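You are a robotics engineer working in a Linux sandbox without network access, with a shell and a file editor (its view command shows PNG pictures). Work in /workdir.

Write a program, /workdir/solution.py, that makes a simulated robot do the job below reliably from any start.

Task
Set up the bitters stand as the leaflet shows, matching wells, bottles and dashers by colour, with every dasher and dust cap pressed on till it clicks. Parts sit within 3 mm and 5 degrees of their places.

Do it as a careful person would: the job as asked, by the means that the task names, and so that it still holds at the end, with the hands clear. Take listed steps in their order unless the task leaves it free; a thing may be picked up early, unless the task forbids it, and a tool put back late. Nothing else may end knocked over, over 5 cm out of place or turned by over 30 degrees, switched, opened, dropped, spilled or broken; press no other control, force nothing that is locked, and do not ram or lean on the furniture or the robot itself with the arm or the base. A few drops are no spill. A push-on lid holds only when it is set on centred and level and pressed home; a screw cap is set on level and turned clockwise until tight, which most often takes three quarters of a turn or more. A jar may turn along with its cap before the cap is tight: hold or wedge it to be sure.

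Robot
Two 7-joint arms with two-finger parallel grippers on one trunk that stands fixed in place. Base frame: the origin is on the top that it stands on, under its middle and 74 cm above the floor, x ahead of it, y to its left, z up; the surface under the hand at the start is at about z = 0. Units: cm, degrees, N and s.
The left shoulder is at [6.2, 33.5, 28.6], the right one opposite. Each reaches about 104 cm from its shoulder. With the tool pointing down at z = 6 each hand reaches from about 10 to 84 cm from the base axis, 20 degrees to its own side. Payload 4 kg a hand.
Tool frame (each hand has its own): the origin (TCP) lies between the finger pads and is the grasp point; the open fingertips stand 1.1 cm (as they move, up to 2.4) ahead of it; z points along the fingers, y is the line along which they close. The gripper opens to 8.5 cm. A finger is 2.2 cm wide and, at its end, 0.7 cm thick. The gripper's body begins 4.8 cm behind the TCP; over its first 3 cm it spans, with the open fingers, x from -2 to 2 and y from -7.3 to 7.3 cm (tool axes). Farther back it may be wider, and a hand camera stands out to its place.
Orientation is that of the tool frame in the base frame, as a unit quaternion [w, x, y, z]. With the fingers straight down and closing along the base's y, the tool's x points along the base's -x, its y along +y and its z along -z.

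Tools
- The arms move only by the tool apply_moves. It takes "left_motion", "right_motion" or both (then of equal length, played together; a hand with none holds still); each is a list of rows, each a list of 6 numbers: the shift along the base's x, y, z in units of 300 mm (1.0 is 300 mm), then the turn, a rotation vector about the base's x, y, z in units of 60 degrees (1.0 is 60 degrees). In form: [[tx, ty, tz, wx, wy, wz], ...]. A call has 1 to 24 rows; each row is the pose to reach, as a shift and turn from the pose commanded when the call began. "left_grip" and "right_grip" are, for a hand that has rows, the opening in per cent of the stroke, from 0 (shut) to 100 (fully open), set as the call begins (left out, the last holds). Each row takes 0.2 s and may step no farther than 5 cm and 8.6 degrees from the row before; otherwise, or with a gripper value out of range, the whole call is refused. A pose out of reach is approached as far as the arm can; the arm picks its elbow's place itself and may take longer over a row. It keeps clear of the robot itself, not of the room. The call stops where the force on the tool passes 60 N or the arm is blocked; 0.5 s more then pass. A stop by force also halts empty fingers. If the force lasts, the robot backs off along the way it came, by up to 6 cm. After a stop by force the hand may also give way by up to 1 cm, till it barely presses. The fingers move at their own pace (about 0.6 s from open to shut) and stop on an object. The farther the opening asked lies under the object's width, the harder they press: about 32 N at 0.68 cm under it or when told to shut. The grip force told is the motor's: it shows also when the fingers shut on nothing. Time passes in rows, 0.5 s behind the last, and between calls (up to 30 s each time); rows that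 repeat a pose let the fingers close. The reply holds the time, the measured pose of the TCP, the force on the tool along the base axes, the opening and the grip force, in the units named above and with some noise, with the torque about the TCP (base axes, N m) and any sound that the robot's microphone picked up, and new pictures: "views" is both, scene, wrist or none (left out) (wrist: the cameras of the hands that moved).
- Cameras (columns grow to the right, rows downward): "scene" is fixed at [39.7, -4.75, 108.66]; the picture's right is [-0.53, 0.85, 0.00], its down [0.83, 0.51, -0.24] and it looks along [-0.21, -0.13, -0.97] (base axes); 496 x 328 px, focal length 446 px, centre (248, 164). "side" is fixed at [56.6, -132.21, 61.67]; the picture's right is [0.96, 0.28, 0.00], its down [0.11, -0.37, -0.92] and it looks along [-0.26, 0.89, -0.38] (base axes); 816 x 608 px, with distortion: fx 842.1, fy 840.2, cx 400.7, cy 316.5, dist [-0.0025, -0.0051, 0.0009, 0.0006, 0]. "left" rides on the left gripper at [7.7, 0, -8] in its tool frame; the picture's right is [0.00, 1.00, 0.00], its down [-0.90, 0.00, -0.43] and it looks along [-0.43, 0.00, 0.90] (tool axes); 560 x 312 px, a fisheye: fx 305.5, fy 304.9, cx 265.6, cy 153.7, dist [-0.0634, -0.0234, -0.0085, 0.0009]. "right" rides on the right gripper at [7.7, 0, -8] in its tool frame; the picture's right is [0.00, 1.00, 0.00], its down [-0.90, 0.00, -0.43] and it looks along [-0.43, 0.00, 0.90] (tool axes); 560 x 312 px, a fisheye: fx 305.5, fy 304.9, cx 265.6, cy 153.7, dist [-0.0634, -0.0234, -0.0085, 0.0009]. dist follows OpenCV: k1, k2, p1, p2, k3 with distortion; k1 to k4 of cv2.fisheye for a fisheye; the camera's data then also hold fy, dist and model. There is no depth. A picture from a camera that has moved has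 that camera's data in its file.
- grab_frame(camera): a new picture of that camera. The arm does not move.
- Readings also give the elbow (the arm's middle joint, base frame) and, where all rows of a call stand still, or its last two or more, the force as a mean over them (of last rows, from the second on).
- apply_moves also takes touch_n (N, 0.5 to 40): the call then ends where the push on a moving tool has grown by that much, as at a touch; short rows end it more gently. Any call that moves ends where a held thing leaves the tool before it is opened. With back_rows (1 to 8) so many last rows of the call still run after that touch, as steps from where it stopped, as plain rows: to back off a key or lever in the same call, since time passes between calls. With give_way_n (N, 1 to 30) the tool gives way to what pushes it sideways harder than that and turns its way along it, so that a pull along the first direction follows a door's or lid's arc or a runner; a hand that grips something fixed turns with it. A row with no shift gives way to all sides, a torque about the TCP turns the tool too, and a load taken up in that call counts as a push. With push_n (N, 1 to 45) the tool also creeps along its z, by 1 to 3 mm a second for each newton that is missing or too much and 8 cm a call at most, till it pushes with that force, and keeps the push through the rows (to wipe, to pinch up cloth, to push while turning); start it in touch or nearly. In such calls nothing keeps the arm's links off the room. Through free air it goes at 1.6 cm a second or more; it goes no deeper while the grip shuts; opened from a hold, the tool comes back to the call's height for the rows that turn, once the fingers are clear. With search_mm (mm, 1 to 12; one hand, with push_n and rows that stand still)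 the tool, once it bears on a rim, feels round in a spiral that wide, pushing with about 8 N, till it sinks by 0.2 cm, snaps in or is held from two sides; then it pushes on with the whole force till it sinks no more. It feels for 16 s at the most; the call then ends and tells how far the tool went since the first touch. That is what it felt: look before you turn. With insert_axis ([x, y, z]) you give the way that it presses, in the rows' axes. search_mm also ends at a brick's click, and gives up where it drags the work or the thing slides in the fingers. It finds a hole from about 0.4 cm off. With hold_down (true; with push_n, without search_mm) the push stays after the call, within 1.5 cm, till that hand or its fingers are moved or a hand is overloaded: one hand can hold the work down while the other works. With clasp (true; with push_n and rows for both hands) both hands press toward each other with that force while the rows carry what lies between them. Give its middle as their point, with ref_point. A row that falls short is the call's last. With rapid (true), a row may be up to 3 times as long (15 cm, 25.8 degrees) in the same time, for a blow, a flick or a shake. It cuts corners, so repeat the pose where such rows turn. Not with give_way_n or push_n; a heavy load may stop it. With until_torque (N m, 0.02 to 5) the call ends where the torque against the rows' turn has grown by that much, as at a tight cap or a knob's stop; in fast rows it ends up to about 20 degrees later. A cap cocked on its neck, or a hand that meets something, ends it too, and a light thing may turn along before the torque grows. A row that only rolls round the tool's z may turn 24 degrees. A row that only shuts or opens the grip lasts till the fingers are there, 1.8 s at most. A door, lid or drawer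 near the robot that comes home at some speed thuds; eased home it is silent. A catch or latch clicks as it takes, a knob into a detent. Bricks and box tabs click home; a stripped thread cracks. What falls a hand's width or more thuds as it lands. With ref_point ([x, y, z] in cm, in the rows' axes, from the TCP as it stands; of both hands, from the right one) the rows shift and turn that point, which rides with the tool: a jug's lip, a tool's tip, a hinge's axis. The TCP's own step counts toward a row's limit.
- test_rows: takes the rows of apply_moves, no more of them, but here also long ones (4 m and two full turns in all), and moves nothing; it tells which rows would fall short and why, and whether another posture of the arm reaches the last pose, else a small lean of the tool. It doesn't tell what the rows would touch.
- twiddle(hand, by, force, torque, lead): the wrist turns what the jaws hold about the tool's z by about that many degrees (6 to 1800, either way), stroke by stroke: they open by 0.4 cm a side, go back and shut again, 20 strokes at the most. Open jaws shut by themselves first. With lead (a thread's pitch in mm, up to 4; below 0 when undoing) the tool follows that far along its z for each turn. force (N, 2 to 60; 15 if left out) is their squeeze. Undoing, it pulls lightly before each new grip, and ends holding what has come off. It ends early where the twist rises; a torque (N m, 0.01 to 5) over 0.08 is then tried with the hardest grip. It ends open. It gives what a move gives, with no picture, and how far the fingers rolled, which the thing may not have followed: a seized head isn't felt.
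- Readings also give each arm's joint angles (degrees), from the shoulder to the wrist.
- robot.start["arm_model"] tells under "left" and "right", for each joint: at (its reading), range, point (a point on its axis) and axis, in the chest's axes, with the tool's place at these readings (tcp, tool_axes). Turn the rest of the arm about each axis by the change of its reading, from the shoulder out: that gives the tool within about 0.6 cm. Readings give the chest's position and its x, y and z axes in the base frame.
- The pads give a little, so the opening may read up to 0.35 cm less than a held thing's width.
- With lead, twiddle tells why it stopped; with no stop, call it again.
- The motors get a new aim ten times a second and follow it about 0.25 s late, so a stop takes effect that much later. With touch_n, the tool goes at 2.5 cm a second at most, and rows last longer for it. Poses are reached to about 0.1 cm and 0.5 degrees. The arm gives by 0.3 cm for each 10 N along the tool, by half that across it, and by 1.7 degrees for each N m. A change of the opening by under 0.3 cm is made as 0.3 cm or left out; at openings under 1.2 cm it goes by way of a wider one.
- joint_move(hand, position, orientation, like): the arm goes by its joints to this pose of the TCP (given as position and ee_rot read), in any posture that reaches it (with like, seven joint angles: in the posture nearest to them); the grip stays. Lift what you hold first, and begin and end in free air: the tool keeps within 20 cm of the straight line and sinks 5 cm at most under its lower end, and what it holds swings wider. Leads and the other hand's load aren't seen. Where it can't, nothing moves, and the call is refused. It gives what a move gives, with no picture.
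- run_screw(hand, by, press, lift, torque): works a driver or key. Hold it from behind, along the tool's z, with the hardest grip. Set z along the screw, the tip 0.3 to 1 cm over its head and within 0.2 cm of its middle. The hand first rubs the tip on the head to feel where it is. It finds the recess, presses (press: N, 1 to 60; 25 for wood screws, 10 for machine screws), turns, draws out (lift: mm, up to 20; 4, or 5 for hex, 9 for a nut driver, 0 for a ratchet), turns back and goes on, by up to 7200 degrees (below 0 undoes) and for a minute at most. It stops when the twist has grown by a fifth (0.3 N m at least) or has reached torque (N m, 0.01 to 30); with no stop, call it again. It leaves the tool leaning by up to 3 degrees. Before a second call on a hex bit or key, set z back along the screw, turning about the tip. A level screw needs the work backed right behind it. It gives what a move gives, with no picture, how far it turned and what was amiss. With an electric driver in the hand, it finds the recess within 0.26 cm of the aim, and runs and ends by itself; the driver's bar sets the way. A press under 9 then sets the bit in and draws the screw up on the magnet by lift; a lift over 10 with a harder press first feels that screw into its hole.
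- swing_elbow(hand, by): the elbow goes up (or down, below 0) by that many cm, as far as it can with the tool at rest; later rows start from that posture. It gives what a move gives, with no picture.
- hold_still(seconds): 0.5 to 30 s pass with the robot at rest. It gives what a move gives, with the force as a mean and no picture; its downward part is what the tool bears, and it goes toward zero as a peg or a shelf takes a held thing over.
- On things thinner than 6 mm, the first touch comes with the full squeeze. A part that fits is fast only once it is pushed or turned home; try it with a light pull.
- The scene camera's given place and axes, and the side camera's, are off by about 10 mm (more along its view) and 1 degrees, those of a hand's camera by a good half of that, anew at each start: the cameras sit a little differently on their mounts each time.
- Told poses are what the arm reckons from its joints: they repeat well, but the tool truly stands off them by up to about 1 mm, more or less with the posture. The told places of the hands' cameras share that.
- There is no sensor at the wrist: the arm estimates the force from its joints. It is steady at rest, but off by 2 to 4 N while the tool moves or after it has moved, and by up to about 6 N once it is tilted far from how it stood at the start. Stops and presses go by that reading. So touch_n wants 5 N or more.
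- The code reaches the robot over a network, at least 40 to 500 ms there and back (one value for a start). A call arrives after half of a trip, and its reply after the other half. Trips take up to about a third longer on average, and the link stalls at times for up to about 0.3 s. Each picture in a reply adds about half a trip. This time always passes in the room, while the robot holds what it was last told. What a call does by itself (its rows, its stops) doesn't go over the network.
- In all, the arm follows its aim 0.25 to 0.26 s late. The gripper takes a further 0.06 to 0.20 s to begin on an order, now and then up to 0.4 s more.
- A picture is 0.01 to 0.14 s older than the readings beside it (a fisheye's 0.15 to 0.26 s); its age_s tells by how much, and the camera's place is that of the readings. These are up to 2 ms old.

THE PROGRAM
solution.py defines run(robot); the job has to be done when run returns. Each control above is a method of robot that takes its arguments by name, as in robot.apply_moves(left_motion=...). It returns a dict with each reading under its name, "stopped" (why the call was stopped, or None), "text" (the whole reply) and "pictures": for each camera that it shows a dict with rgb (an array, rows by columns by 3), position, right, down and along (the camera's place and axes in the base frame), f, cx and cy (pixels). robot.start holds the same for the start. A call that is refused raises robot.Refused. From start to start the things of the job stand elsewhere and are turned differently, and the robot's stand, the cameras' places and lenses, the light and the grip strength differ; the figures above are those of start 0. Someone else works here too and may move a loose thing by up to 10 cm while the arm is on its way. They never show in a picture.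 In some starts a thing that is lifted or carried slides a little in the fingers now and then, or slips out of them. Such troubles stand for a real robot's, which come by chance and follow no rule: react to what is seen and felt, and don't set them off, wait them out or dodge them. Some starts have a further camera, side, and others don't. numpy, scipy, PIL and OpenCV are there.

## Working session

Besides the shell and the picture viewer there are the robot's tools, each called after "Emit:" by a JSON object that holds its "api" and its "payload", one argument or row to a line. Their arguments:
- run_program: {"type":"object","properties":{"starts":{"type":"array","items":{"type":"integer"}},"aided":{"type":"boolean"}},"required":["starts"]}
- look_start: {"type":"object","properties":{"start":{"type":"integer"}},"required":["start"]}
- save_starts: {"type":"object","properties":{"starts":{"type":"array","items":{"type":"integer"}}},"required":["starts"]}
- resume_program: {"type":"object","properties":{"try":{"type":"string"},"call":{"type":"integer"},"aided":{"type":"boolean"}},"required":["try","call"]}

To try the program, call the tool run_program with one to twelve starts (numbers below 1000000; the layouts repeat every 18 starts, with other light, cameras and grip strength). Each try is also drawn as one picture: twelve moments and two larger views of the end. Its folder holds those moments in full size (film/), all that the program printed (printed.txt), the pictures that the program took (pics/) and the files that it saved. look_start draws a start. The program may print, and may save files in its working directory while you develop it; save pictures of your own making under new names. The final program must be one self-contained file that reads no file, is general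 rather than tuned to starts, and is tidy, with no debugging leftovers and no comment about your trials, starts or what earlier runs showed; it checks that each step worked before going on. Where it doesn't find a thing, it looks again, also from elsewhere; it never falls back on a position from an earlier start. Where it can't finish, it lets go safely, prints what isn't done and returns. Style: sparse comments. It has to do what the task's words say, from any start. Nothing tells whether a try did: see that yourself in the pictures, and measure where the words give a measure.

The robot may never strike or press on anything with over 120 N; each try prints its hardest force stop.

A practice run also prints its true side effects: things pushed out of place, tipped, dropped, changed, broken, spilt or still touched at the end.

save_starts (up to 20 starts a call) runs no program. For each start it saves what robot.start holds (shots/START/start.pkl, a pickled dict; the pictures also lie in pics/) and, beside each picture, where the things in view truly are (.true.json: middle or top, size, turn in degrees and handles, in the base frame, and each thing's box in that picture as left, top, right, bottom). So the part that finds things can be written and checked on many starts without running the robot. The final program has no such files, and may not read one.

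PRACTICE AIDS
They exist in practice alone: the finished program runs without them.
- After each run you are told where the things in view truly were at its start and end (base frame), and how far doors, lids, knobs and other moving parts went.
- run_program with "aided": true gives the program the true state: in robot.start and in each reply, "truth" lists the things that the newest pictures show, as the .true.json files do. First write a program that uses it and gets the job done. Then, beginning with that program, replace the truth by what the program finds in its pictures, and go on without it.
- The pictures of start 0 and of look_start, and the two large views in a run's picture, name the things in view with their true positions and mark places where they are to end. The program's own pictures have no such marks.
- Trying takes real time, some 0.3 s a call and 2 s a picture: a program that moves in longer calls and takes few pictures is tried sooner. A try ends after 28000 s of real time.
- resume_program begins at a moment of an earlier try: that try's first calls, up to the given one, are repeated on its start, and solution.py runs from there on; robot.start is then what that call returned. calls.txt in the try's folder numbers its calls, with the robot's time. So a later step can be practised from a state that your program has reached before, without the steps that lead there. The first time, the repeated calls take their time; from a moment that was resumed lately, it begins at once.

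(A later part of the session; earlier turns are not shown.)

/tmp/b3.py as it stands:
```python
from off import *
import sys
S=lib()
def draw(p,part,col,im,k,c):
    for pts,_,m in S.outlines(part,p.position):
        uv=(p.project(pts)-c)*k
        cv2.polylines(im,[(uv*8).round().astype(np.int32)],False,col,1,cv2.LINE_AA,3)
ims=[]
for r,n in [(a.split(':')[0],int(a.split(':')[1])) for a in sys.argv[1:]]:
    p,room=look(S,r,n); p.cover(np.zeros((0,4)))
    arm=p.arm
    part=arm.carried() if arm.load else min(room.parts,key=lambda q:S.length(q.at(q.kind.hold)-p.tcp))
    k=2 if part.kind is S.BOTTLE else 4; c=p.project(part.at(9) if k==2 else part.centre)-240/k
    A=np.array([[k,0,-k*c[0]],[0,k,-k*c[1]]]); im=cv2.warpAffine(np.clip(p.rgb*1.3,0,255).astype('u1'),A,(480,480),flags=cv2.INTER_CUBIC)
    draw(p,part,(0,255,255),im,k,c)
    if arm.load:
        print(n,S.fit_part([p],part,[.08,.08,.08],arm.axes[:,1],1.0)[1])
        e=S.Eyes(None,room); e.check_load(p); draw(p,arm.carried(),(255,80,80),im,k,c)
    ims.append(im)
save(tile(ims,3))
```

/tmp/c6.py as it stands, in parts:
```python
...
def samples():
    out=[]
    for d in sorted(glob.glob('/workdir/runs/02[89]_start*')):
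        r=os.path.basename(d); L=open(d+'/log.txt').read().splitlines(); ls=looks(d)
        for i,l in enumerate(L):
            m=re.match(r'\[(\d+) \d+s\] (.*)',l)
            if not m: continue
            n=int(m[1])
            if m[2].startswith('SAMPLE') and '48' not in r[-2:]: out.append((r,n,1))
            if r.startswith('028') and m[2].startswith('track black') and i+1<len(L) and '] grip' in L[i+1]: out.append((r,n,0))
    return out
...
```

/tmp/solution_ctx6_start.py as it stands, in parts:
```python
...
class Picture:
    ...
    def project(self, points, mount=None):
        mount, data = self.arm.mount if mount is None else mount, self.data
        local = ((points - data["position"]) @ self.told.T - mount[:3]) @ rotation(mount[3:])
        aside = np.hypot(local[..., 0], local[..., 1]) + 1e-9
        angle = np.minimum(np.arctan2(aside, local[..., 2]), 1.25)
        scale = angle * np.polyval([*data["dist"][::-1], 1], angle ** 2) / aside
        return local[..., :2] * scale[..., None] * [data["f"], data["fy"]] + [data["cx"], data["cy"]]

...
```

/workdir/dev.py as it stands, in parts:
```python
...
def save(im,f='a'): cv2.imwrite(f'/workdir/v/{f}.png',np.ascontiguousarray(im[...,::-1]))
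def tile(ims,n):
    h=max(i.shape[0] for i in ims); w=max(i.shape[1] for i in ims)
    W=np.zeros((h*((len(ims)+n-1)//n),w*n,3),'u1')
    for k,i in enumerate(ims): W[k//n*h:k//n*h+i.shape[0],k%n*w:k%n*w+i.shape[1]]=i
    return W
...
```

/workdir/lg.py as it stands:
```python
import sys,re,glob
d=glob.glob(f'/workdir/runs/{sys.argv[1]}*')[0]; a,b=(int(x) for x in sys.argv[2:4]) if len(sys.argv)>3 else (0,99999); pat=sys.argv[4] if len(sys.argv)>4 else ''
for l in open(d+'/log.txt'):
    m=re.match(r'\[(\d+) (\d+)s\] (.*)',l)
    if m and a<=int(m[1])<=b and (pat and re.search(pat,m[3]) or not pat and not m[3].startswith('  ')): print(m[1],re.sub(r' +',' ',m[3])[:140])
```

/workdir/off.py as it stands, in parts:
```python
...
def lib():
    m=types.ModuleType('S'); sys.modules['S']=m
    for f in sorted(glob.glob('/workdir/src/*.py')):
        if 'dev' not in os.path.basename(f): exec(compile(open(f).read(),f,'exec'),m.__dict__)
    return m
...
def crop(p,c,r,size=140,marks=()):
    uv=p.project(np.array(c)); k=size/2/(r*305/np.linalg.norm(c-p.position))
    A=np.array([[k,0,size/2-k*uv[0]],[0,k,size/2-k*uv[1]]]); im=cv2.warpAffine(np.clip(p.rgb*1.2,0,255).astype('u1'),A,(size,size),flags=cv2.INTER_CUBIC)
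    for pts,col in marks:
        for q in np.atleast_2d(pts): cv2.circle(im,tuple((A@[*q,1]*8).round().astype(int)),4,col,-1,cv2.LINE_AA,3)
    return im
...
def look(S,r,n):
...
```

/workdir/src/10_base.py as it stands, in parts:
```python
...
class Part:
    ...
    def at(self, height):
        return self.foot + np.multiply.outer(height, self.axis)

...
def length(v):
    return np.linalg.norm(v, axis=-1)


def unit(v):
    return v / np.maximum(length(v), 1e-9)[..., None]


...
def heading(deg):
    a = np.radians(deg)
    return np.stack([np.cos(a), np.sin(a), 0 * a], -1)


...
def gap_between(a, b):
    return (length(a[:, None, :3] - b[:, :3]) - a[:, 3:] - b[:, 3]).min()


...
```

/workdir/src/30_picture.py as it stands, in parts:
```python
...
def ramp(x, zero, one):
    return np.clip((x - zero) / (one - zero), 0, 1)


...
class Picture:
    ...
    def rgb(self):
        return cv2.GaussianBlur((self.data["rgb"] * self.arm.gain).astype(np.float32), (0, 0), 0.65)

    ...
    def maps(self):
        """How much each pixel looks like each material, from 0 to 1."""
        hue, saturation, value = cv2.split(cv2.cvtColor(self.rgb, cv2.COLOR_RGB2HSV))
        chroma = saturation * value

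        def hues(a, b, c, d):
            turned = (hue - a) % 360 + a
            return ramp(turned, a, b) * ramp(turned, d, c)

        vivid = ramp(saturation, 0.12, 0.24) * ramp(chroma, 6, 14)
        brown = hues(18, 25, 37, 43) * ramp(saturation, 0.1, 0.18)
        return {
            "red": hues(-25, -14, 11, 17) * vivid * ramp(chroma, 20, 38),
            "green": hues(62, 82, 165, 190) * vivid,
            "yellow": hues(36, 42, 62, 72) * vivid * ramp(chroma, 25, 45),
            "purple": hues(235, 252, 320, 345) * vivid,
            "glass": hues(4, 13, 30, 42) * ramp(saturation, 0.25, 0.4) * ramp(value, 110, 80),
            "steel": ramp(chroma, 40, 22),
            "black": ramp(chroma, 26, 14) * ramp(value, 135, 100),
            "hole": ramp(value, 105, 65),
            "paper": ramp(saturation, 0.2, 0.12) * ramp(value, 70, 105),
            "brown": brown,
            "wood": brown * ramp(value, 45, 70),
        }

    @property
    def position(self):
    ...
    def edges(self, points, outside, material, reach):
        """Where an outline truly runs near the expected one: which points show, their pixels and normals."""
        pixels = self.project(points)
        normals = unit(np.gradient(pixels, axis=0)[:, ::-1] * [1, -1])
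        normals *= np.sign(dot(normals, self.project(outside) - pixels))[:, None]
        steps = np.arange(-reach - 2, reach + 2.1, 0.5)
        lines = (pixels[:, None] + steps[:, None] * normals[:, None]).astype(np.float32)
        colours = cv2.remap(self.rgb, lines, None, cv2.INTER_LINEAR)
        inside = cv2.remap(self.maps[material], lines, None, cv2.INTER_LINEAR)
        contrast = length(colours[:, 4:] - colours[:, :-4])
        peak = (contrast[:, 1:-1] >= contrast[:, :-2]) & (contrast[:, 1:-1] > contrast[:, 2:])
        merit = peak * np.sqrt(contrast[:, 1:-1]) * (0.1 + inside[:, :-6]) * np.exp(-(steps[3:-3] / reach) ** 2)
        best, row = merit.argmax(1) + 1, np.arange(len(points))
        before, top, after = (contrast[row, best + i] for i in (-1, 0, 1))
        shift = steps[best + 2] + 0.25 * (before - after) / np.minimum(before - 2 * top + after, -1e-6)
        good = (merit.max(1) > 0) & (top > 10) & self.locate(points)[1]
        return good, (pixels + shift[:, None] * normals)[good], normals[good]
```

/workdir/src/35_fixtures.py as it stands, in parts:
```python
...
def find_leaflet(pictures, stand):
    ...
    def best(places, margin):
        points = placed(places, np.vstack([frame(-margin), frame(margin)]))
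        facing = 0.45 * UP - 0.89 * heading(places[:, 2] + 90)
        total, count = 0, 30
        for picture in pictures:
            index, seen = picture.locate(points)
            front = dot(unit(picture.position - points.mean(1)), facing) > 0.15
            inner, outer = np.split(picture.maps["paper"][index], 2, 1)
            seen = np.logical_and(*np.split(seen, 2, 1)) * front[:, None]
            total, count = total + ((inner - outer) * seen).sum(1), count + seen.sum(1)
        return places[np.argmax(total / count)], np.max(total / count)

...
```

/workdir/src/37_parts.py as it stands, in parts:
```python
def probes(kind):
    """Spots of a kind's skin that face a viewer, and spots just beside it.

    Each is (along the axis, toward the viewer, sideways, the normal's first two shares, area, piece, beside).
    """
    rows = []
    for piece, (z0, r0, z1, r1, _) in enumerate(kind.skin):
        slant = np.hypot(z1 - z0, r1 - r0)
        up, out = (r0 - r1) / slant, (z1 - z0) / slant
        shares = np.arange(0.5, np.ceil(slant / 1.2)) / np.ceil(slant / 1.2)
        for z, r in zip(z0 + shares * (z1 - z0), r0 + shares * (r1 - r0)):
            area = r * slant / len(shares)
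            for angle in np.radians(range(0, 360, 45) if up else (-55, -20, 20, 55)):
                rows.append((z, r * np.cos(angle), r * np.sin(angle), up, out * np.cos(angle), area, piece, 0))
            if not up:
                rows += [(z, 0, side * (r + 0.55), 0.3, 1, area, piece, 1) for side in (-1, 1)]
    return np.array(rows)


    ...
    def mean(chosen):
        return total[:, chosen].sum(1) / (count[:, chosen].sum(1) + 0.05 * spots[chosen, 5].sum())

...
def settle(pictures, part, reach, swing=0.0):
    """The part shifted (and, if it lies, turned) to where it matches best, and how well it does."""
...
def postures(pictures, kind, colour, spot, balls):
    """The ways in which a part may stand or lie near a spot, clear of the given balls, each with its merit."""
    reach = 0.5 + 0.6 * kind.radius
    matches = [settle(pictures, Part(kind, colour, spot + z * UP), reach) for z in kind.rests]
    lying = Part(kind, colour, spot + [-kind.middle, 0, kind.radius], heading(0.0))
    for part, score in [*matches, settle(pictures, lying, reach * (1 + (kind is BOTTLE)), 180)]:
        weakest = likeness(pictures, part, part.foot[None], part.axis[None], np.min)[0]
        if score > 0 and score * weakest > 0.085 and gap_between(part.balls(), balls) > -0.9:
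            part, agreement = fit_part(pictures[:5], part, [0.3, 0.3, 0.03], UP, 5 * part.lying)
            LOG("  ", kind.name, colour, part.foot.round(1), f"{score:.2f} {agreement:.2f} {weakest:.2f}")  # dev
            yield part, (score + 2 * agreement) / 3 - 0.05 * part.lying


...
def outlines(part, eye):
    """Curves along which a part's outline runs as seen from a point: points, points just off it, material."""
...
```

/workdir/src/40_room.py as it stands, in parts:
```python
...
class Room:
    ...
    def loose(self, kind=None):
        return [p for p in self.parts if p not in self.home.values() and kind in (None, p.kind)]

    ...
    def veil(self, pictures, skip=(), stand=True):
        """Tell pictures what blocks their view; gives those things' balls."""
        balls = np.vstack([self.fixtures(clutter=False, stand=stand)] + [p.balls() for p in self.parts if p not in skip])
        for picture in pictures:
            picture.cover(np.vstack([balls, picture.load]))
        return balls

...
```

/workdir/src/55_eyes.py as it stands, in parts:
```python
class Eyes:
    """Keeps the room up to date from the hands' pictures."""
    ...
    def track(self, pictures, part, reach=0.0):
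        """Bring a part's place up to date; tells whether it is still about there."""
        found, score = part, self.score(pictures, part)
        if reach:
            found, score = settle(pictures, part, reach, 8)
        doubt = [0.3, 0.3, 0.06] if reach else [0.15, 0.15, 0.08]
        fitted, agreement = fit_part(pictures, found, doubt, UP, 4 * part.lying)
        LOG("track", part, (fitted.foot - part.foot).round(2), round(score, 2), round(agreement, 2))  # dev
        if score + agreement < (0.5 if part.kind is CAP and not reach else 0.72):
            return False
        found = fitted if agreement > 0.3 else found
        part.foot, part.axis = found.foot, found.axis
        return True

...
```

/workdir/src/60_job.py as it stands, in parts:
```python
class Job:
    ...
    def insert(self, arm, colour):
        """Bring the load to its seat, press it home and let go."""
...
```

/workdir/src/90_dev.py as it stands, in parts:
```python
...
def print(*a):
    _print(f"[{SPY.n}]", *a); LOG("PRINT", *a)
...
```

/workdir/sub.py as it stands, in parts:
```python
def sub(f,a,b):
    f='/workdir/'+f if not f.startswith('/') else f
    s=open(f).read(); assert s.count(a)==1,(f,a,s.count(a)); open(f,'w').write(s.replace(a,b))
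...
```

Emit:
{"api": "run_program", "payload": {
  "starts": [54,55,56,57,58,59,60,61,62,63,64,65]
}}

```text
start 54: the program ran to its end; ended at 961 s after 461 calls; force stops 0; side effects: none; picture: runs/030_start54/film.png
truly, at the start (base frame, cm): bitters stand middle [27.5, -4.1, 2.1], turned -44.0 degrees; red bitters bottle middle [7.2, -8.4, 6.8], turned -96.0 degrees; green bitters bottle middle [11.7, 20.4, 6.8], turned 31.0 degrees; yellow bitters bottle middle [1.3, 13.4, 6.8], turned 135.0 degrees; purple bitters bottle middle [10.0, 0.2, 6.8], turned -137.0 degrees; red dasher middle [32.5, -21.8, 3.0], turned 101.0 degrees; dust cap middle [48.5, -25.8, 1.1], turned 154.0 degrees; green dasher middle [19.8, -18.5, 3.0], turned -2.0 degrees; dust cap middle [45.3, -19.9, 1.1], turned 112.0 degrees; yellow dasher middle [40.1, -47.6, 3.0], turned 103.0 degrees; dust cap middle [44.3, -24.4, 1.1], turned 92.0 degrees; purple dasher middle [32.8, -29.6, 3.6], turned 135.0 degrees; dust cap middle [53.0, -26.5, 1.1], turned 146.0 degrees; leaflet middle [42.4, 8.3, 13.3], turned -42.0 degrees; white button middle [53.6, -51.1, 0.9], turned -45.0 degrees; blue button middle [57.7, -47.0, 0.9], turned -45.0 degrees
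truly, at the end (base frame, cm): bitters stand middle [27.5, -4.1, 2.1], turned -44.0 degrees; red bitters bottle middle [19.5, 3.6, 8.0], turned -97.0 degrees; green bitters bottle middle [24.9, -1.6, 8.0], turned 32.0 degrees; yellow bitters bottle middle [30.2, -6.8, 8.0], turned 135.0 degrees; purple bitters bottle middle [35.6, -11.9, 8.0], turned -137.0 degrees; red dasher middle [19.5, 3.6, 16.3], turned 101.0 degrees; dust cap middle [19.5, 3.6, 18.9], turned -146.0 degrees; green dasher middle [24.9, -1.6, 16.3], turned -2.0 degrees; dust cap middle [24.9, -1.6, 18.9], turned 112.0 degrees; yellow dasher middle [30.2, -6.8, 16.3], turned 103.0 degrees; dust cap middle [30.2, -6.8, 18.9], turned 92.0 degrees; purple dasher middle [35.6, -11.9, 16.3], turned 135.0 degrees; dust cap middle [35.6, -11.9, 18.9], turned 148.0 degrees
[461] end: home 12, sim 961s real 1969s cpu 192s

start 55: the simulator could not run this start; take another

start 56: the simulator could not run this start; take another

start 57: the simulator could not run this start; take another

start 58: the program ran to its end; ended at 869 s after 462 calls; force stops 0; side effects: none; picture: runs/030_start58/film.png
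truly, at the start (base frame, cm): bitters stand middle [42.1, 0.7, 2.1], turned 93.0 degrees; red bitters bottle middle [18.2, 7.3, 6.8], turned 58.0 degrees; green bitters bottle middle [23.0, 21.3, 6.8], turned -77.0 degrees; yellow bitters bottle middle [27.4, 41.7, 6.8], turned 47.0 degrees; purple bitters bottle middle [29.9, 13.8, 6.8], turned 83.0 degrees; red dasher middle [16.5, -18.7, 3.0], turned -88.0 degrees; dust cap middle [27.6, -12.9, 1.1], turned -13.0 degrees; green dasher middle [11.0, 6.8, 3.0], turned -71.0 degrees; dust cap middle [44.8, -18.6, 1.1], turned 43.0 degrees; yellow dasher middle [28.3, -28.5, 3.0], turned -99.0 degrees; dust cap middle [32.9, -10.2, 1.1], turned 83.0 degrees; purple dasher middle [27.5, -2.6, 3.0], turned 49.0 degrees; dust cap middle [42.6, -32.9, 1.1], turned -53.0 degrees; leaflet middle [59.1, 3.9, 13.3], turned -92.0 degrees; nozzle middle [36.3, -48.6, 2.5], turned 172.0 degrees; nozzle rest middle [36.3, -49.5, 0.7], turned -90.0 degrees
truly, at the end (base frame, cm): bitters stand middle [42.1, 0.7, 2.1], turned 93.0 degrees; red bitters bottle middle [42.8, -10.4, 8.0], turned 59.0 degrees; green bitters bottle middle [42.3, -3.0, 8.0], turned -77.0 degrees; yellow bitters bottle middle [41.9, 4.4, 8.0], turned 73.0 degrees; purple bitters bottle middle [41.5, 11.8, 8.0], turned 84.0 degrees; red dasher middle [42.8, -10.4, 16.3], turned -87.0 degrees; dust cap middle [42.8, -10.4, 18.9], turned -13.0 degrees; green dasher middle [42.3, -3.0, 16.3], turned -71.0 degrees; dust cap middle [41.5, 11.8, 18.9], turned 40.0 degrees; yellow dasher middle [41.9, 4.4, 16.3], turned -99.0 degrees; dust cap middle [42.3, -3.0, 18.9], turned 88.0 degrees; purple dasher middle [41.5, 11.8, 16.3], turned 50.0 degrees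; dust cap middle [41.9, 4.4, 18.9], turned -38.0 degrees
[462] end: home 12, sim 869s real 1973s cpu 193s

start 59: the simulator could not run this start; take another

start 60: the program ran to its end; ended at 834 s after 448 calls; force stops 0; side effects: none; picture: runs/030_start60/film.png
truly, at the start (base frame, cm): bitters stand middle [36.7, 9.8, 2.1], turned -89.0 degrees; red bitters bottle middle [22.9, 29.0, 6.8], turned -174.0 degrees; green bitters bottle middle [43.8, 36.0, 6.8], turned -38.0 degrees; yellow bitters bottle middle [15.9, 34.2, 6.8], turned 12.0 degrees; purple bitters bottle middle [33.1, 35.8, 6.8], turned 9.0 degrees; red dasher middle [35.3, -21.6, 3.0], turned 126.0 degrees; dust cap middle [31.6, -10.9, 1.1], turned -12.0 degrees; green dasher middle [29.4, -3.1, 3.0], turned 11.0 degrees; dust cap middle [27.5, -18.8, 1.1], turned 60.0 degrees; yellow dasher middle [4.6, -15.5, 3.0], turned -152.0 degrees; dust cap middle [36.3, -14.6, 1.1], turned -168.0 degrees; purple dasher middle [8.8, -0.5, 3.0], turned -44.0 degrees; dust cap middle [44.6, -18.1, 1.1], turned -16.0 degrees; leaflet middle [53.8, 6.6, 13.3], turned -86.0 degrees; nozzle middle [36.3, -43.6, 2.5], turned 172.0 degrees; nozzle rest middle [36.3, -44.5, 0.7], turned -90.0 degrees
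truly, at the end (base frame, cm): bitters stand middle [36.7, 9.8, 2.1], turned -89.0 degrees; red bitters bottle middle [36.6, 20.9, 8.0], turned -174.0 degrees; green bitters bottle middle [36.6, 13.5, 8.0], turned -38.0 degrees; yellow bitters bottle middle [36.9, 6.1, 8.0], turned -18.0 degrees; purple bitters bottle middle [36.9, -1.4, 8.0], turned 9.0 degrees; red dasher middle [36.6, 20.9, 16.3], turned 126.0 degrees; dust cap middle [36.6, 20.9, 18.9], turned -13.0 degrees; green dasher middle [36.6, 13.5, 16.3], turned -5.0 degrees; dust cap middle [36.9, 6.1, 18.9], turned 60.0 degrees; yellow dasher middle [36.9, 6.1, 16.3], turned -152.0 degrees; dust cap middle [36.6, 13.5, 18.9], turned -168.0 degrees; purple dasher middle [36.9, -1.4, 16.3], turned -44.0 degrees; dust cap middle [36.9, -1.4, 18.9], turned -17.0 degrees
[448] end: home 12, sim 834s real 1901s cpu 181s

start 61: the program ran to its end; ended at 1141 s after 553 calls; force stops 0; side effects: none; picture: runs/030_start61/film.png
truly, at the start (base frame, cm): bitters stand middle [31.6, -3.4, 2.1], turned -94.0 degrees; red bitters bottle middle [8.6, 9.1, 6.8], turned -8.0 degrees; green bitters bottle middle [31.4, 35.1, 6.8], turned -18.0 degrees; yellow bitters bottle middle [20.6, 30.7, 6.8], turned 70.0 degrees; purple bitters bottle middle [27.2, 19.2, 6.8], turned 111.0 degrees; red dasher middle [22.3, -19.9, 3.6], turned 90.0 degrees; dust cap middle [38.9, -14.1, 1.1], turned -127.0 degrees; green dasher middle [15.9, -8.5, 3.0], turned 96.0 degrees; dust cap middle [28.6, -24.4, 1.1], turned -123.0 degrees; yellow dasher middle [13.8, -28.1, 1.3], turned -97.0 degrees; dust cap middle [51.4, -16.2, 1.1], turned 70.0 degrees; purple dasher middle [13.3, -15.4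, 3.0], turned -148.0 degrees; dust cap middle [43.6, -19.3, 1.1], turned 83.0 degrees; leaflet middle [49.7, 15.1, 13.3], turned -91.0 degrees; nozzle middle [36.3, -48.6, 2.5], turned 172.0 degrees; nozzle rest middle [36.3, -49.5, 0.7], turned -90.0 degrees
truly, at the end (base frame, cm): bitters stand middle [31.6, -3.4, 2.1], turned -94.0 degrees; red bitters bottle middle [32.4, 7.6, 8.0], turned 22.0 degrees; green bitters bottle middle [32.0, 0.3, 8.0], turned -16.0 degrees; yellow bitters bottle middle [31.4, -7.1, 8.0], turned 71.0 degrees; purple bitters bottle middle [30.8, -14.5, 8.0], turned 112.0 degrees; red dasher middle [32.4, 7.6, 16.3], turned 90.0 degrees; dust cap middle [31.4, -7.1, 18.9], turned -126.0 degrees; green dasher middle [32.0, 0.3, 16.3], turned 109.0 degrees; dust cap middle [30.8, -14.5, 18.9], turned -124.0 degrees; yellow dasher middle [31.4, -7.1, 16.3], turned 124.0 degrees; dust cap middle [32.4, 7.6, 18.9], turned 70.0 degrees; purple dasher middle [30.8, -14.5, 16.3], turned -149.0 degrees; dust cap middle [32.0, 0.3, 18.9], turned 81.0 degrees
[307] Setback: the yellow dasher is not between the fingers.
[553] end: home 12, sim 1141s real 2090s cpu 185s

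start 62: the simulator could not run this start; take another

start 63: the program ran to its end; ended at 826 s after 440 calls; force stops 0; side effects: none; picture: runs/030_start63/film.png
truly, at the start (base frame, cm): bitters stand middle [42.2, 11.5, 2.1], turned 85.0 degrees; red bitters bottle middle [35.0, 39.2, 6.8], turned -104.0 degrees; green bitters bottle middle [32.2, 47.8, 6.8], turned 88.0 degrees; yellow bitters bottle middle [19.4, 51.0, 6.8], turned -134.0 degrees; purple bitters bottle middle [20.2, 21.3, 6.8], turned -5.0 degrees; red dasher middle [11.8, -2.7, 3.0], turned -1.0 degrees; dust cap middle [31.8, -4.9, 1.1], turned 161.0 degrees; green dasher middle [27.3, 17.1, 3.0], turned -117.0 degrees; dust cap middle [32.8, -19.7, 1.1], turned 58.0 degrees; yellow dasher middle [38.2, -12.3, 3.0], turned -106.0 degrees; dust cap middle [46.1, -8.9, 1.1], turned -153.0 degrees; purple dasher middle [20.4, 5.4, 3.0], turned -124.0 degrees; dust cap middle [45.0, -18.9, 1.1], turned 32.0 degrees; leaflet middle [60.1, 13.9, 13.3], turned -89.0 degrees; drying block middle [22.3, -12.0, 1.0], turned -90.0 degrees; nozzle middle [36.3, -43.6, 2.5], turned 172.0 degrees
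truly, at the end (base frame, cm): bitters stand middle [42.2, 11.5, 2.1], turned 85.0 degrees; red bitters bottle middle [41.2, 0.4, 8.0], turned -103.0 degrees; green bitters bottle middle [41.9, 7.8, 8.0], turned 88.0 degrees; yellow bitters bottle middle [42.5, 15.3, 8.0], turned -134.0 degrees; purple bitters bottle middle [43.2, 22.5, 8.0], turned 10.0 degrees; red dasher middle [41.2, 0.4, 16.3], turned -1.0 degrees; dust cap middle [41.9, 7.8, 18.9], turned 160.0 degrees; green dasher middle [41.9, 7.8, 16.3], turned -132.0 degrees; dust cap middle [41.2, 0.4, 18.9], turned 56.0 degrees; yellow dasher middle [42.5, 15.3, 16.3], turned -105.0 degrees; dust cap middle [43.2, 22.5, 18.9], turned -151.0 degrees; purple dasher middle [43.2, 22.5, 16.3], turned -108.0 degrees; dust cap middle [42.5, 15.3, 18.9], turned 56.0 degrees
[440] end: home 12, sim 826s real 1876s cpu 175s

start 64: the program ran to its end; ended at 951 s after 549 calls; force stops 0; side effects: none; picture: runs/030_start64/film.png
truly, at the start (base frame, cm): bitters stand middle [41.2, 7.2, 2.1], turned -8.0 degrees; red bitters bottle middle [26.0, -12.1, 6.8], turned 8.0 degrees; green bitters bottle middle [12.8, -8.4, 6.8], turned -126.0 degrees; yellow bitters bottle middle [8.0, -16.7, 6.8], turned 73.0 degrees; purple bitters bottle middle [15.3, -0.1, 6.8], turned 12.0 degrees; red dasher middle [50.2, -5.4, 3.6], turned 178.0 degrees; dust cap middle [57.5, -10.7, 1.1], turned -100.0 degrees; green dasher middle [55.1, -15.1, 3.0], turned 94.0 degrees; dust cap middle [63.7, -0.7, 1.1], turned 155.0 degrees; yellow dasher middle [64.2, -8.8, 3.0], turned 72.0 degrees; dust cap middle [67.7, 10.6, 1.1], turned -14.0 degrees; purple dasher middle [43.2, -14.7, 1.4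], turned 2.0 degrees; dust cap middle [71.3, 19.1, 1.1], turned 106.0 degrees; leaflet middle [42.3, 28.0, 13.3], turned 11.0 degrees; drying block middle [47.3, -5.3, 1.0], turned -2.0 degrees
truly, at the end (base frame, cm): bitters stand middle [41.2, 7.2, 2.1], turned -8.0 degrees; red bitters bottle middle [30.3, 8.7, 8.0], turned 7.0 degrees; green bitters bottle middle [37.5, 7.8, 8.0], turned -140.0 degrees; yellow bitters bottle middle [45.0, 6.6, 8.0], turned 71.0 degrees; purple bitters bottle middle [52.2, 5.6, 8.0], turned 12.0 degrees; red dasher middle [30.3, 8.7, 16.3], turned 178.0 degrees; dust cap middle [30.3, 8.7, 18.9], turned -103.0 degrees; green dasher middle [37.5, 7.8, 16.3], turned 95.0 degrees; dust cap middle [37.5, 7.8, 18.9], turned 155.0 degrees; yellow dasher middle [45.0, 6.6, 16.3], turned 56.0 degrees; dust cap middle [52.2, 5.6, 18.9], turned -16.0 degrees; purple dasher middle [52.2, 5.6, 16.3], turned 148.0 degrees; dust cap middle [45.0, 6.6, 18.9], turned 102.0 degrees
[441] Setback: the fingers did not close on the black dust cap.
[549] end: home 12, sim 951s real 1995s cpu 176s

start 65: the program ran to its end; ended at 1162 s after 618 calls; force stops 0; side effects: none; picture: runs/030_start65/film.png
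truly, at the start (base frame, cm): bitters stand middle [33.7, -9.8, 2.1], turned -98.0 degrees; red bitters bottle middle [13.3, 3.8, 6.8], turned 23.0 degrees; green bitters bottle middle [29.7, 21.5, 6.8], turned 0.0 degrees; yellow bitters bottle middle [17.1, 31.0, 6.8], turned 131.0 degrees; purple bitters bottle middle [21.1, 3.5, 6.8], turned 12.0 degrees; red dasher middle [4.5, -18.5, 3.0], turned -101.0 degrees; dust cap middle [23.7, -16.7, 1.1], turned -3.0 degrees; green dasher middle [23.8, -11.9, 3.0], turned -39.0 degrees; dust cap middle [24.0, -31.1, 1.1], turned -27.0 degrees; yellow dasher middle [22.1, -44.3, 3.0], turned -137.0 degrees; dust cap middle [31.8, -32.0, 1.1], turned 170.0 degrees; purple dasher middle [16.0, -24.6, 3.6], turned 87.0 degrees; dust cap middle [42.3, -42.6, 1.1], turned 56.0 degrees; leaflet middle [55.6, -0.3, 13.3], turned -92.0 degrees; nozzle middle [31.3, -58.6, 2.5], turned 172.0 degrees; nozzle rest middle [31.3, -59.5, 0.7], turned -90.0 degrees
truly, at the end (base frame, cm): bitters stand middle [33.7, -9.8, 2.1], turned -98.0 degrees; red bitters bottle middle [35.2, 1.1, 8.0], turned 28.0 degrees; green bitters bottle middle [34.2, -6.3, 8.0], turned 15.0 degrees; yellow bitters bottle middle [33.2, -13.5, 8.0], turned -139.0 degrees; purple bitters bottle middle [32.3, -20.9, 8.0], turned 11.0 degrees; red dasher middle [35.2, 1.1, 16.3], turned -101.0 degrees; dust cap middle [35.2, 1.1, 18.9], turned -3.0 degrees; green dasher middle [34.2, -6.3, 16.3], turned -39.0 degrees; dust cap middle [32.3, -20.9, 18.9], turned 14.0 degrees; yellow dasher middle [33.2, -13.5, 16.3], turned -137.0 degrees; dust cap middle [34.2, -6.3, 18.9], turned -160.0 degrees; purple dasher middle [32.3, -20.9, 16.3], turned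 87.0 degrees; dust cap middle [33.2, -13.5, 18.9], turned 116.0 degrees
[203] Setback: the yellow bottle slipped out of the fingers.
[512] Setback: the fingers did not close on the black dust cap.
[618] end: home 12, sim 1162s real 2153s cpu 215s
```

```bash
cd /workdir; ls -d runs/030*; ls runs/030_start55 2>/dev/null; free -m | head -2; df -h /workdir | tail -1; grep -H "leant\|stopped\|PRINT\|heard: [^s]\|elbow near\|untangle" runs/030*/log.txt | grep -v "end: home" | cut -c6-170; grep -h "bore" runs/030*/log.txt | sed 's/.*bore//' | tr -d '\n'; echo; cat /tmp/a9.py
```

```text
runs/030_start54
runs/030_start55
runs/030_start56
runs/030_start57
runs/030_start58
runs/030_start59
runs/030_start60
runs/030_start61
runs/030_start62
runs/030_start63
runs/030_start64
runs/030_start65
log.txt
pics
printed.txt
solution.py
               total        used        free      shared  buff/cache   available
Mem:            3984         377        3500          13         337        3607
/dev/vda        252G  3.2G   78G   4% /
030_start56/log.txt:[4 3s] untangle right [113.2 -31.1  66.4  97.8  28.3  95.  132.7] [  8.04  -2.17   0.    97.08   0.    85.09 172.19]
030_start61/log.txt:[307 634s] PRINT Setback: the yellow dasher is not between the fingers.
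030_start64/log.txt:[441 787s] PRINT Setback: the fingers did not close on the black dust cap.
030_start65/log.txt:[203 342s] apply_moves stopped in row 13 (left hand): the held thing left the tool; the commanded pose is now the measured one
030_start65/log.txt:[203 342s] PRINT Setback: the yellow bottle slipped out of the fingers.
030_start65/log.txt:[404 749s] PRINT reversed
030_start65/log.txt:[497 931s] PRINT other posture
030_start65/log.txt:[512 968s] PRINT Setback: the fingers did not close on the black dust cap.
 [ 0.6   1.   31.17] [0.78 0.99 8.94] [0.79 1.03 7.92] [0.81 0.87 8.02] [0.78 1.12 4.97] [0.78 0.84 8.9 ] [ 0.59  1.42 11.71] [ 0.78  1.31 11.87] [ 0.61  0.99 16.2 ] [0.8  1.24 7.04] [0.79 0.98 4.79] [0.8  0.84 8.51] [ 0.81  0.81 20.8 ] [ 0.82  0.76 19.55] [ 0.64  0.97 28.85] [0.81 0.78 5.62] [ 0.77  1.24 13.93] [0.78 0.92 4.42] [0.78 1.17 5.05] [0.78 0.65 4.89] [0.79 1.03 3.79] [0.79 1.1  4.39] [ 0.61  1.03 81.11] [0.82 0.85 7.26] [ 0.65  0.92 28.59] [0.81 1.2  5.67] [0.81 1.67 6.74] [0.81 0.92 5.09] [ 0.61  0.99 48.46] [-0.15  1.89 11.55] [  0.6    1.01 108.77] [ 0.11  1.07 49.54] [ 0.61  1.07 37.61]
import re,glob,sys,numpy as np
for d in sorted(glob.glob(f'/workdir/runs/{sys.argv[1]}_*')):
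    cur=None
    for l in open(d+'/log.txt'):
        l=re.sub(r' +',' ',l.strip()).replace('[ ','[')
        if ' pick ' in l: cur=l[l.index('pick')+5:][:60]
        m=re.match(r'\[(\d+).*?\] load \[(.*?)\] (\S+) (\S+)',l)
        if m:
            v=np.array(m[2].split(),float)
            if abs(v).max()>0.13 or abs(float(m[3]))>1.2 or float(m[4])<0.45: print(d[-2:],m[1],cur,'| load',v,m[3],m[4])
        m=re.match(r'\[(\d+).*?\] feel \[(.*?)\] dz (\S+)',l)
        if m and (abs(float(m[3]))>0.22): print(d[-2:],m[1],cur,'| feel',m[2],m[3])
```

```bash
cd /workdir && for s in 55 56 57 59 62; do echo "== $s"; cat runs/030_start$s/printed.txt | cut -c1-200; tail -n 2 runs/030_start$s/log.txt | cut -c1-120; done; ./py /tmp/a9.py 030 | cut -c1-150; ./py lg.py 030_start65 395 530 "pick|shift|PRINT|bore|now|set down|grip|track black"
```

```text
== 55
[71 105s] fit_stand [ 36.23   3.62 272.23] [0.06, 0.0, -0.13, 0.06, 0.45, -0.77] 2871 0.87
[109 174s] fit_stand [ 36.33   3.56 272.19] [-0.14, -0.49, 0.01, -0.03, -0.23, 0.38] 3470 0.93
== 56
    black dust cap [ 33.3 -29.2   0. ] [0. 0. 1.] 
    black dust cap [ 42.8 -31.2   0. ] [0. 0. 1.]
== 57
[112 202s]    bottle purple [39.2 20.   0. ] 0.91 0.73 0.81
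[112 202s]    dasher red [ 29.1 -22.8   0. ] 0.78 0.78 0.63
== 59
[76 95s] fit_stand [ 39.35   5.16 271.95] [0.54, 0.14, -0.09, -0.4, -0.05, 0.06] 3211 0.88
[115 156s] fit_stand [ 39.33   5.3  272.02] [0.09, -0.42, 0.93, 0.36, 0.53, -0.37] 3586 0.89
== 62
[37 42s] leaflet [ 61.2   -7.83 268.2 ] 0.5359153549905886
[74 95s] fit_stand [ 36.39  -9.39 257.5 ] [0.59, 0.2, -1.03, 0.14, -0.11, 0.13] 3467 0.9
54 237 yellow dasher right [40.2 -47.7 3.7 135. 0. ] 4.8 10.6 | feel 0. 0. 1.41
54 324 red dasher left [32.5 -21.8 3.7 45. 0. ] 4.8 10.2 | feel 0. 0. 1.37
58 177 yellow bottle left [27.7 41.8 13.3 225. -15. ] 4.6 10.3 | load [0.34 0.   1.45] 0.0 0.59
58 263 green dasher right [11.5 6.7 3.6 180. -15. ] 4.8 10.3 | feel 0. 0. 1.41
58 294 yellow dasher right [28.8 -28.6 3.6 180. -15. ] 4.8 10.3 | feel 0. 0. 1.4
58 328 red dasher left [16.6 -18.8 3.7 180. 0. ] 4.8 10.0 | feel 0. 0. 1.33
60 262 green dasher right [29.5 -3.1 3.6 150. 0. ] 4.8 10.1 | feel 0. 0. 1.35
61 124 green bottle left [31.4 35.3 13.3 240. -15. ] 4.6 10.3 | load [0.18 0.04 0.36] 0.0 0.83
61 126 green bottle left [31.4 35.3 13.3 240. -15. ] 4.6 10.3 | load [ 0.19 -0.01  0.38] 0.0 0.84
61 227 red dasher left [22.3 -19.9 4.6 165. 0. ] 4.8 11.1 | feel 0. 0. 1.31
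61 284 green dasher left [15.9 -8.5 3.7 195. 0. ] 4.8 11.1 | feel 0. 0. 1.39
61 365 yellow dasher right [23.6 -32.3 2.8 193.2 -30. ] 3.9 5.7 | load [0.06 0.04 0.02] 0.0 0.42
63 127 green bottle left [32. 48.1 13.3 285. -15. ] 4.6 10.3 | load [-0.03 -0.02 -0.14] -0.0 0.6
63 230 yellow dasher left [38.1 -12.3 3.7 225. 0. ] 4.8 11.1 | feel 0. 0. 1.35
64 266 green dasher left [55.1 -15.1 3.6 225. 0. ] 4.8 10.4 | feel 0. 0. 1.39
64 297 yellow dasher left [64.2 -8.3 3.6 270. -15. ] 4.8 10.3 | feel 0. 0. 1.4
64 364 purple dasher right [43. -18. 3.6 315. 0. ] 4.8 11.0 | feel 0. 0. 1.31
65 199 yellow bottle left [17.6 30.9 13.2 165. -30. ] 4.6 9.4 | load [ 1.19 -0.03  2.11] 0.0 0.72
65 298 red dasher left [4.5 -18.5 3.7 225. 0. ] 4.8 9.7 | feel 0. 0. 1.33
399 pick black dust cap left [ 23.9 -31.1 2.9 -45. 0. ] 3.5 10.4
400 track black dust cap [ 0.04 0.03 -0. ] 0.87 0.98
403 track black dust cap [-0. -0.01 -0.08] 0.72 0.75
403 bore [0.81 1.67 6.74]
404 PRINT reversed
408 pick black dust cap left [ 31.8 -31.9 2.9 -45. 0. ] 3.5 10.2
409 track black dust cap [ 0.05 -0.01 -0. ] 0.85 0.98
412 track black dust cap [ 0. -0. -0.12] 0.75 0.74
412 bore [0.81 0.92 5.09]
414 grip 1.29 43.9 [-0.01 0.02 2.89]
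432 track black dust cap [-0.11 0.09 -0.05] 0.85 0.9
442 pick black dust cap right [ 42.2 -43.1 2.9 90. -15. ] 3.5 9.3
443 track black dust cap [-0.01 0.06 -0.01] 0.81 0.98
446 track black dust cap [-0. 0.04 -0.06] 0.93 0.95
446 bore [ 0.61 0.99 48.46]
447 grip 1.29 43.9 [ 0.3 -0. 2.93]
463 track black dust cap [ 0.03 -0.01 -0.04] 0.88 0.98
463 shift black dust cap [ 41. -47. 0.] 255.0
467 pick black dust cap right [ 25. -31.7 2.7 150. -45. ] 3.5 6.1
468 track black dust cap [-0.13 0.09 0.01] 0.76 0.98
471 track black dust cap [ 0.13 -0.08 0.12] 0.89 0.91
471 bore [-0.15 1.89 11.55]
473 grip 1.33 43.7 [-0.46 0.05 1.21]
484 set down 0.676188043401913 1.5
487 shift black dust cap [ 41. -47. 0.] None
496 pick black dust cap left [ 41.3 -45.7 2.7 75. 45. ] 3.5 5.4
497 PRINT other posture
506 pick black dust cap right [ 41.7 -46.5 2.8 150. -15. ] 3.5 9.2
507 track black dust cap [ 0.53 -0.08 -0.01] 0.75 0.46
510 track black dust cap [0.01 0.01 0.01] 0.34 0.35
510 bore [ 0.6 1.01 108.77]
511 grip 2.11 43.7 [ 0.31 -0. 2.83]
512 PRINT Setback: the fingers did not close on the black dust cap.
```

```bash
cd /workdir && ./py /tmp/b3.py 030_start65:400 030_start65:403 030_start65:471 030_start65:497 030_start65:507 030_start65:510 && ./py - <<'E'
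import cv2
im=cv2.imread('/workdir/v/a.png'); im=(255*(im/255.)**0.6).astype('u1'); cv2.imwrite('/workdir/v/a.png',cv2.resize(im,None,fx=.7,fy=.7,interpolation=cv2.INTER_AREA))
E
```

```text
(no output)
```

View /workdir/v/a.png

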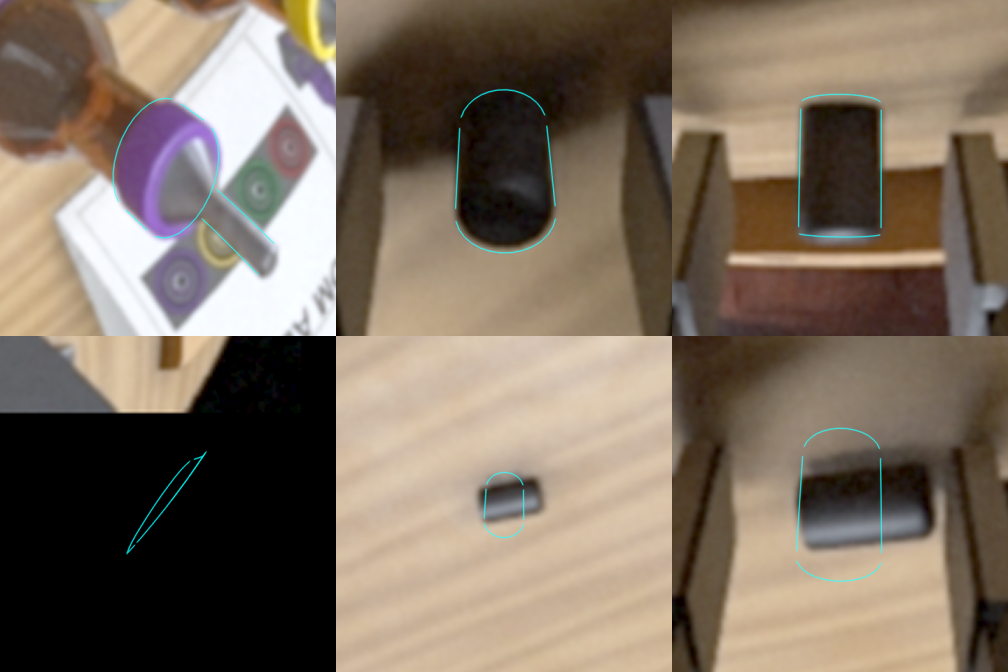

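```bash
cd /workdir && grep -E "^\[(497|507) " runs/030_start65/log.txt | cut -c1-140; cat > /tmp/c9.py <<'E'
from off import *
S=lib(); S.LOG=print
ims=[]
for n in (497,507):
    p,room=look(S,'030_start65',n); part=min(room.loose(S.CAP),key=lambda q:S.length(q.centre-[41,-46,0])); print(part.foot,part.axis)
    balls=room.veil([p],[part]); spot=part.centre*[1,1,0]
    print(S.gap_between(part.balls(),balls))
    M=list(S.postures([p],S.CAP,'black',spot,balls)); print([(q.foot,q.axis,m) for q,m in M])
    l,sc=S.settle([p],S.Part(S.CAP,'black',spot+[-1.05,0,.64],S.heading(0.0)),.88,180); print(l.centre,l.axis,sc)
    ims.append(crop(p,part.centre,3,400,[(np.vstack([p.project(o[0]) for o in S.outlines(q,p.position)]),c) for q,c in zip([part]+[q for q,m in M],[(0,255,255),(255,0,0),(0,255,0)])]))
save(tile(ims,2))
E
./py /tmp/c9.py
```

```text
[497 931s]    dust cap black [ 41.3 -46.3   0. ] 0.90 0.71 0.90
[497 931s]    dust cap black [ 40.6 -46.3   0.6] 0.88 0.56 0.88
[497 931s] PRINT other posture
[507 957s]    dust cap black [ 41.8 -46.4  -0. ] 0.75 0.54 0.75
[507 957s]    dust cap black [ 40.8 -47.4   0.6] 0.91 0.61 0.91
[507 957s] track black dust cap [ 0.53 -0.08 -0.01] 0.75 0.46
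[ 40.71 -48.05   0.64] [ 0.26  0.97 -0.  ]
21.49585604260542
   dust cap black [ 41.3 -46.3   0. ] 0.90 0.71 0.90
   dust cap black [ 40.6 -46.3   0.6] 0.88 0.56 0.88
[(array([ 41.3 , -46.27,   0.  ]), array([0., 0., 1.]), np.float64(0.771219816766593)), (array([ 40.62, -46.27,   0.64]), array([ 0.96, -0.26,  0.  ]), np.float64(0.616760616666059))]
[ 41.28 -46.37   0.64] [-0.95  0.31  0.  ] 0.878327100704125
[ 41.3  -46.27   0.  ] [0. 0. 1.]
21.279286629069592
   dust cap black [ 41.8 -46.4  -0. ] 0.75 0.54 0.75
   dust cap black [ 40.8 -47.4   0.6] 0.91 0.61 0.91
[(array([ 41.83, -46.36,  -0.  ]), array([0., 0., 1.]), np.float64(0.6072953093873481)), (array([ 40.76, -47.39,   0.64]), array([0.51, 0.86, 0.  ]), np.float64(0.6597265567985003))]
[ 41.3  -46.56   0.64] [0.5  0.87 0.  ] 0.9096521891294364
```

View /workdir/v/a.png

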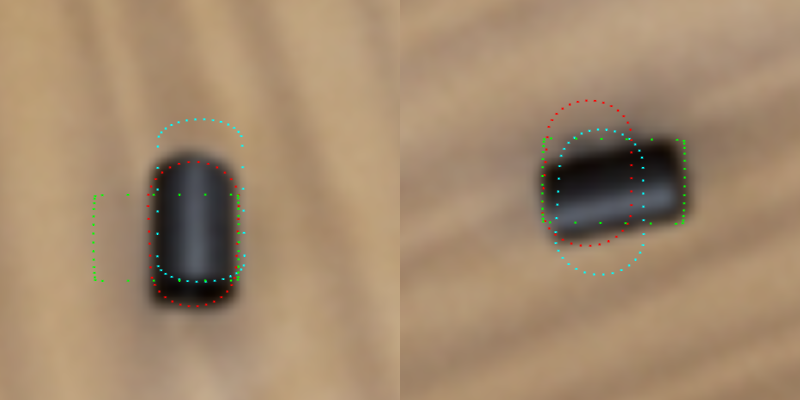

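```bash
cd /workdir && cat > /tmp/e7.py <<'E'
from sub import *
sub('src/37_parts.py','''        shares = np.arange(0.5, np.ceil(slant / 1.2)) / np.ceil(slant / 1.2)
''','''        count = np.ceil(slant / min(1.2, kind.radius))
        shares = np.arange(0.5, count) / count
''')
sub('src/37_parts.py','area = r * slant / len(shares)','area = r * slant / count')
sub('src/37_parts.py','UP, 5 * part.lying)','UP, 10 * part.lying)')
sub('src/55_eyes.py','UP, 4 * part.lying)','UP, 6 * part.lying)')
sub('src/30_picture.py','''        return {
            "red"''','''        maps = {
            "red"''')
sub('src/30_picture.py','''            "wood": brown * ramp(value, 45, 70),
        }
''','''            "wood": brown * ramp(value, 45, 70),
        }
        return {material: look.astype(np.float16) for material, look in maps.items()}
''')
sub('src/30_picture.py','''        inside = cv2.remap(self.maps[material], lines, None, cv2.INTER_LINEAR)
''','''        columns, rows = np.clip(lines.round().astype(int), 0, np.subtract(self.depth.shape[::-1], 1)).T
        inside = self.maps[material][rows, columns].T.astype(np.float32)
''')
sub('src/35_fixtures.py','''inner, outer = np.split(picture.maps["paper"][index], 2, 1)''','''inner, outer = np.split(picture.maps["paper"][index].astype(np.float32), 2, 1)''')
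E
./py /tmp/e7.py; grep -n "maps\[" src/*.py | cut -c1-170; ./py /tmp/c9.py; sed -i 's/runs\/02\[89\]_start\*/runs\/0[23][089]_start*/; s/if r.startswith(.028.) and m\[2\].startswith(.track black.) and i+1<len(L) and .\] grip. in L\[i+1\]/if not r.startswith("029") and m[2].startswith("track black") and i+1<len(L) and ("] grip 1" in L[i+1] or "] bore" in L[i+1]) and not (r=="030_start65" and 460<n<600) and not (r=="030_start64" and 430<n<445)/' /tmp/c6.py; cat > /tmp/c10.py <<'E'
import sys; sys.path.insert(0,'/tmp')
from c6 import *
D=[]
for r,n,y in samples():
    if r[:3]=='020': continue
    p,room=look(S,r,n); part=min(room.loose(S.CAP),key=lambda q:S.length(q.centre-p.tcp))
    if part.lying: continue
    if part.axis[2]<0: part.foot,part.axis=part.at(2.1),S.UP
    room.veil([p],[part]); ok=S.Eyes(None,room).track([p],part)
    view=S.unit(p.position-part.centre)
    if not ok or view[2]<0.5: continue
    px=p.project(part.at(2.1)+np.multiply.outer([.1,.2,.3,.45,.5],S.heading(np.arange(0,360,15))))
    D.append((y,cv2.remap(p.rgb.mean(-1),px.astype('f4'),None,cv2.INTER_LINEAR)))
y=np.array([d[0] for d in D]); G=np.array([d[1] for d in D]); print(len(y),y.sum())
for ring in (3,4):
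  for q in (10,25,40,50):
    for off in (2,4):
        v=(np.percentile(G[:,ring],q,axis=1)+off)/(G[:,:2].reshape(len(G),-1).mean(1)+off)
        print(ring,q,off,np.sort(v[y==0])[-3:],np.sort(v[y==1])[:5])
E
./py /tmp/c10.py
```

```text
src/30_picture.py:100:        inside = self.maps[material][rows, columns].T.astype(np.float32)
src/35_fixtures.py:21:            total, seen = total + picture.maps[material][index] * weight, seen + weight
src/35_fixtures.py:47:        flat = picture.maps[colour][index] * weight
src/35_fixtures.py:125:            inner, outer = np.split(picture.maps["paper"][index].astype(np.float32), 2, 1)
src/37_parts.py:36:            total[:, own] += picture.maps[material][rows[:, own], columns[:, own]] * weight[:, own]
src/55_eyes.py:125:        return (picture.maps["brown"][index][seen] < 0.2).sum() < 0.3 * seen.sum() + 5
[ 40.71 -48.05   0.64] [ 0.26  0.97 -0.  ]
21.49585604260542
   dust cap black [ 41.3 -46.3   0. ] 0.90 0.71 0.90
   dust cap black [ 41.5 -45.5   0.6] 0.87 0.98 0.87
[(array([ 41.31, -46.27,   0.  ]), array([0., 0., 1.]), np.float64(0.7708120183238952)), (array([ 41.52, -45.53,   0.64]), array([-0.27, -0.96,  0.  ]), np.float64(0.8905722964946466))]
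[ 41.23 -46.51   0.64] [-0.26 -0.97 -0.  ] 0.8838681600033773
[ 41.3  -46.27   0.  ] [0. 0. 1.]
21.279286629069592
   dust cap black [ 41.8 -46.6  -0. ] 0.72 0.44 0.72
   dust cap black [ 40.8 -47.4   0.6] 0.89 0.93 0.89
[(array([ 41.77, -46.61,  -0.  ]), array([0., 0., 1.]), np.float64(0.5328145955663885)), (array([ 40.82, -47.43,   0.64]), array([0.28, 0.96, 0.  ]), np.float64(0.8644950158421562))]
[ 41.23 -46.37   0.64] [0.32 0.95 0.  ] 0.8898263963456553
79 17
3 10 2 [0.89 0.94 1.02] [0.97 1.17 1.23 1.24 1.3 ]
3 10 4 [0.93 0.96 1.02] [0.98 1.1  1.13 1.13 1.17]
3 25 2 [1.03 1.08 1.11] [1.07 1.36 1.4  1.44 1.47]
3 25 4 [1.02 1.05 1.08] [1.04 1.2  1.24 1.25 1.27]
3 40 2 [1.17 1.23 1.34] [1.53 1.54 1.69 1.83 1.94]
3 40 4 [1.11 1.19 1.23] [1.3  1.3  1.44 1.46 1.55]
3 50 2 [1.23 1.57 1.64] [1.58 1.68 2.01 2.15 2.36]
3 50 4 [1.17 1.44 1.48] [1.33 1.38 1.63 1.66 1.8 ]
4 10 2 [0.93 0.96 0.96] [0.86 1.4  1.43 1.64 1.83]
4 10 4 [0.95 0.97 0.97] [0.91 1.25 1.25 1.36 1.47]
4 25 2 [1.04 1.06 1.08] [1.12 1.75 1.82 1.91 2.15]
4 25 4 [1.02 1.04 1.05] [1.08 1.42 1.46 1.57 1.64]
4 40 2 [1.14 1.23 1.33] [1.68 1.95 2.13 2.58 2.95]
4 40 4 [1.08 1.17 1.22] [1.44 1.54 1.63 1.88 2.1 ]
4 50 2 [1.37 1.38 1.51] [2.02 2.06 2.33 3.53 3.53]
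4 50 4 [1.31 1.31 1.35] [1.58 1.69 1.74 2.41 2.42]
```

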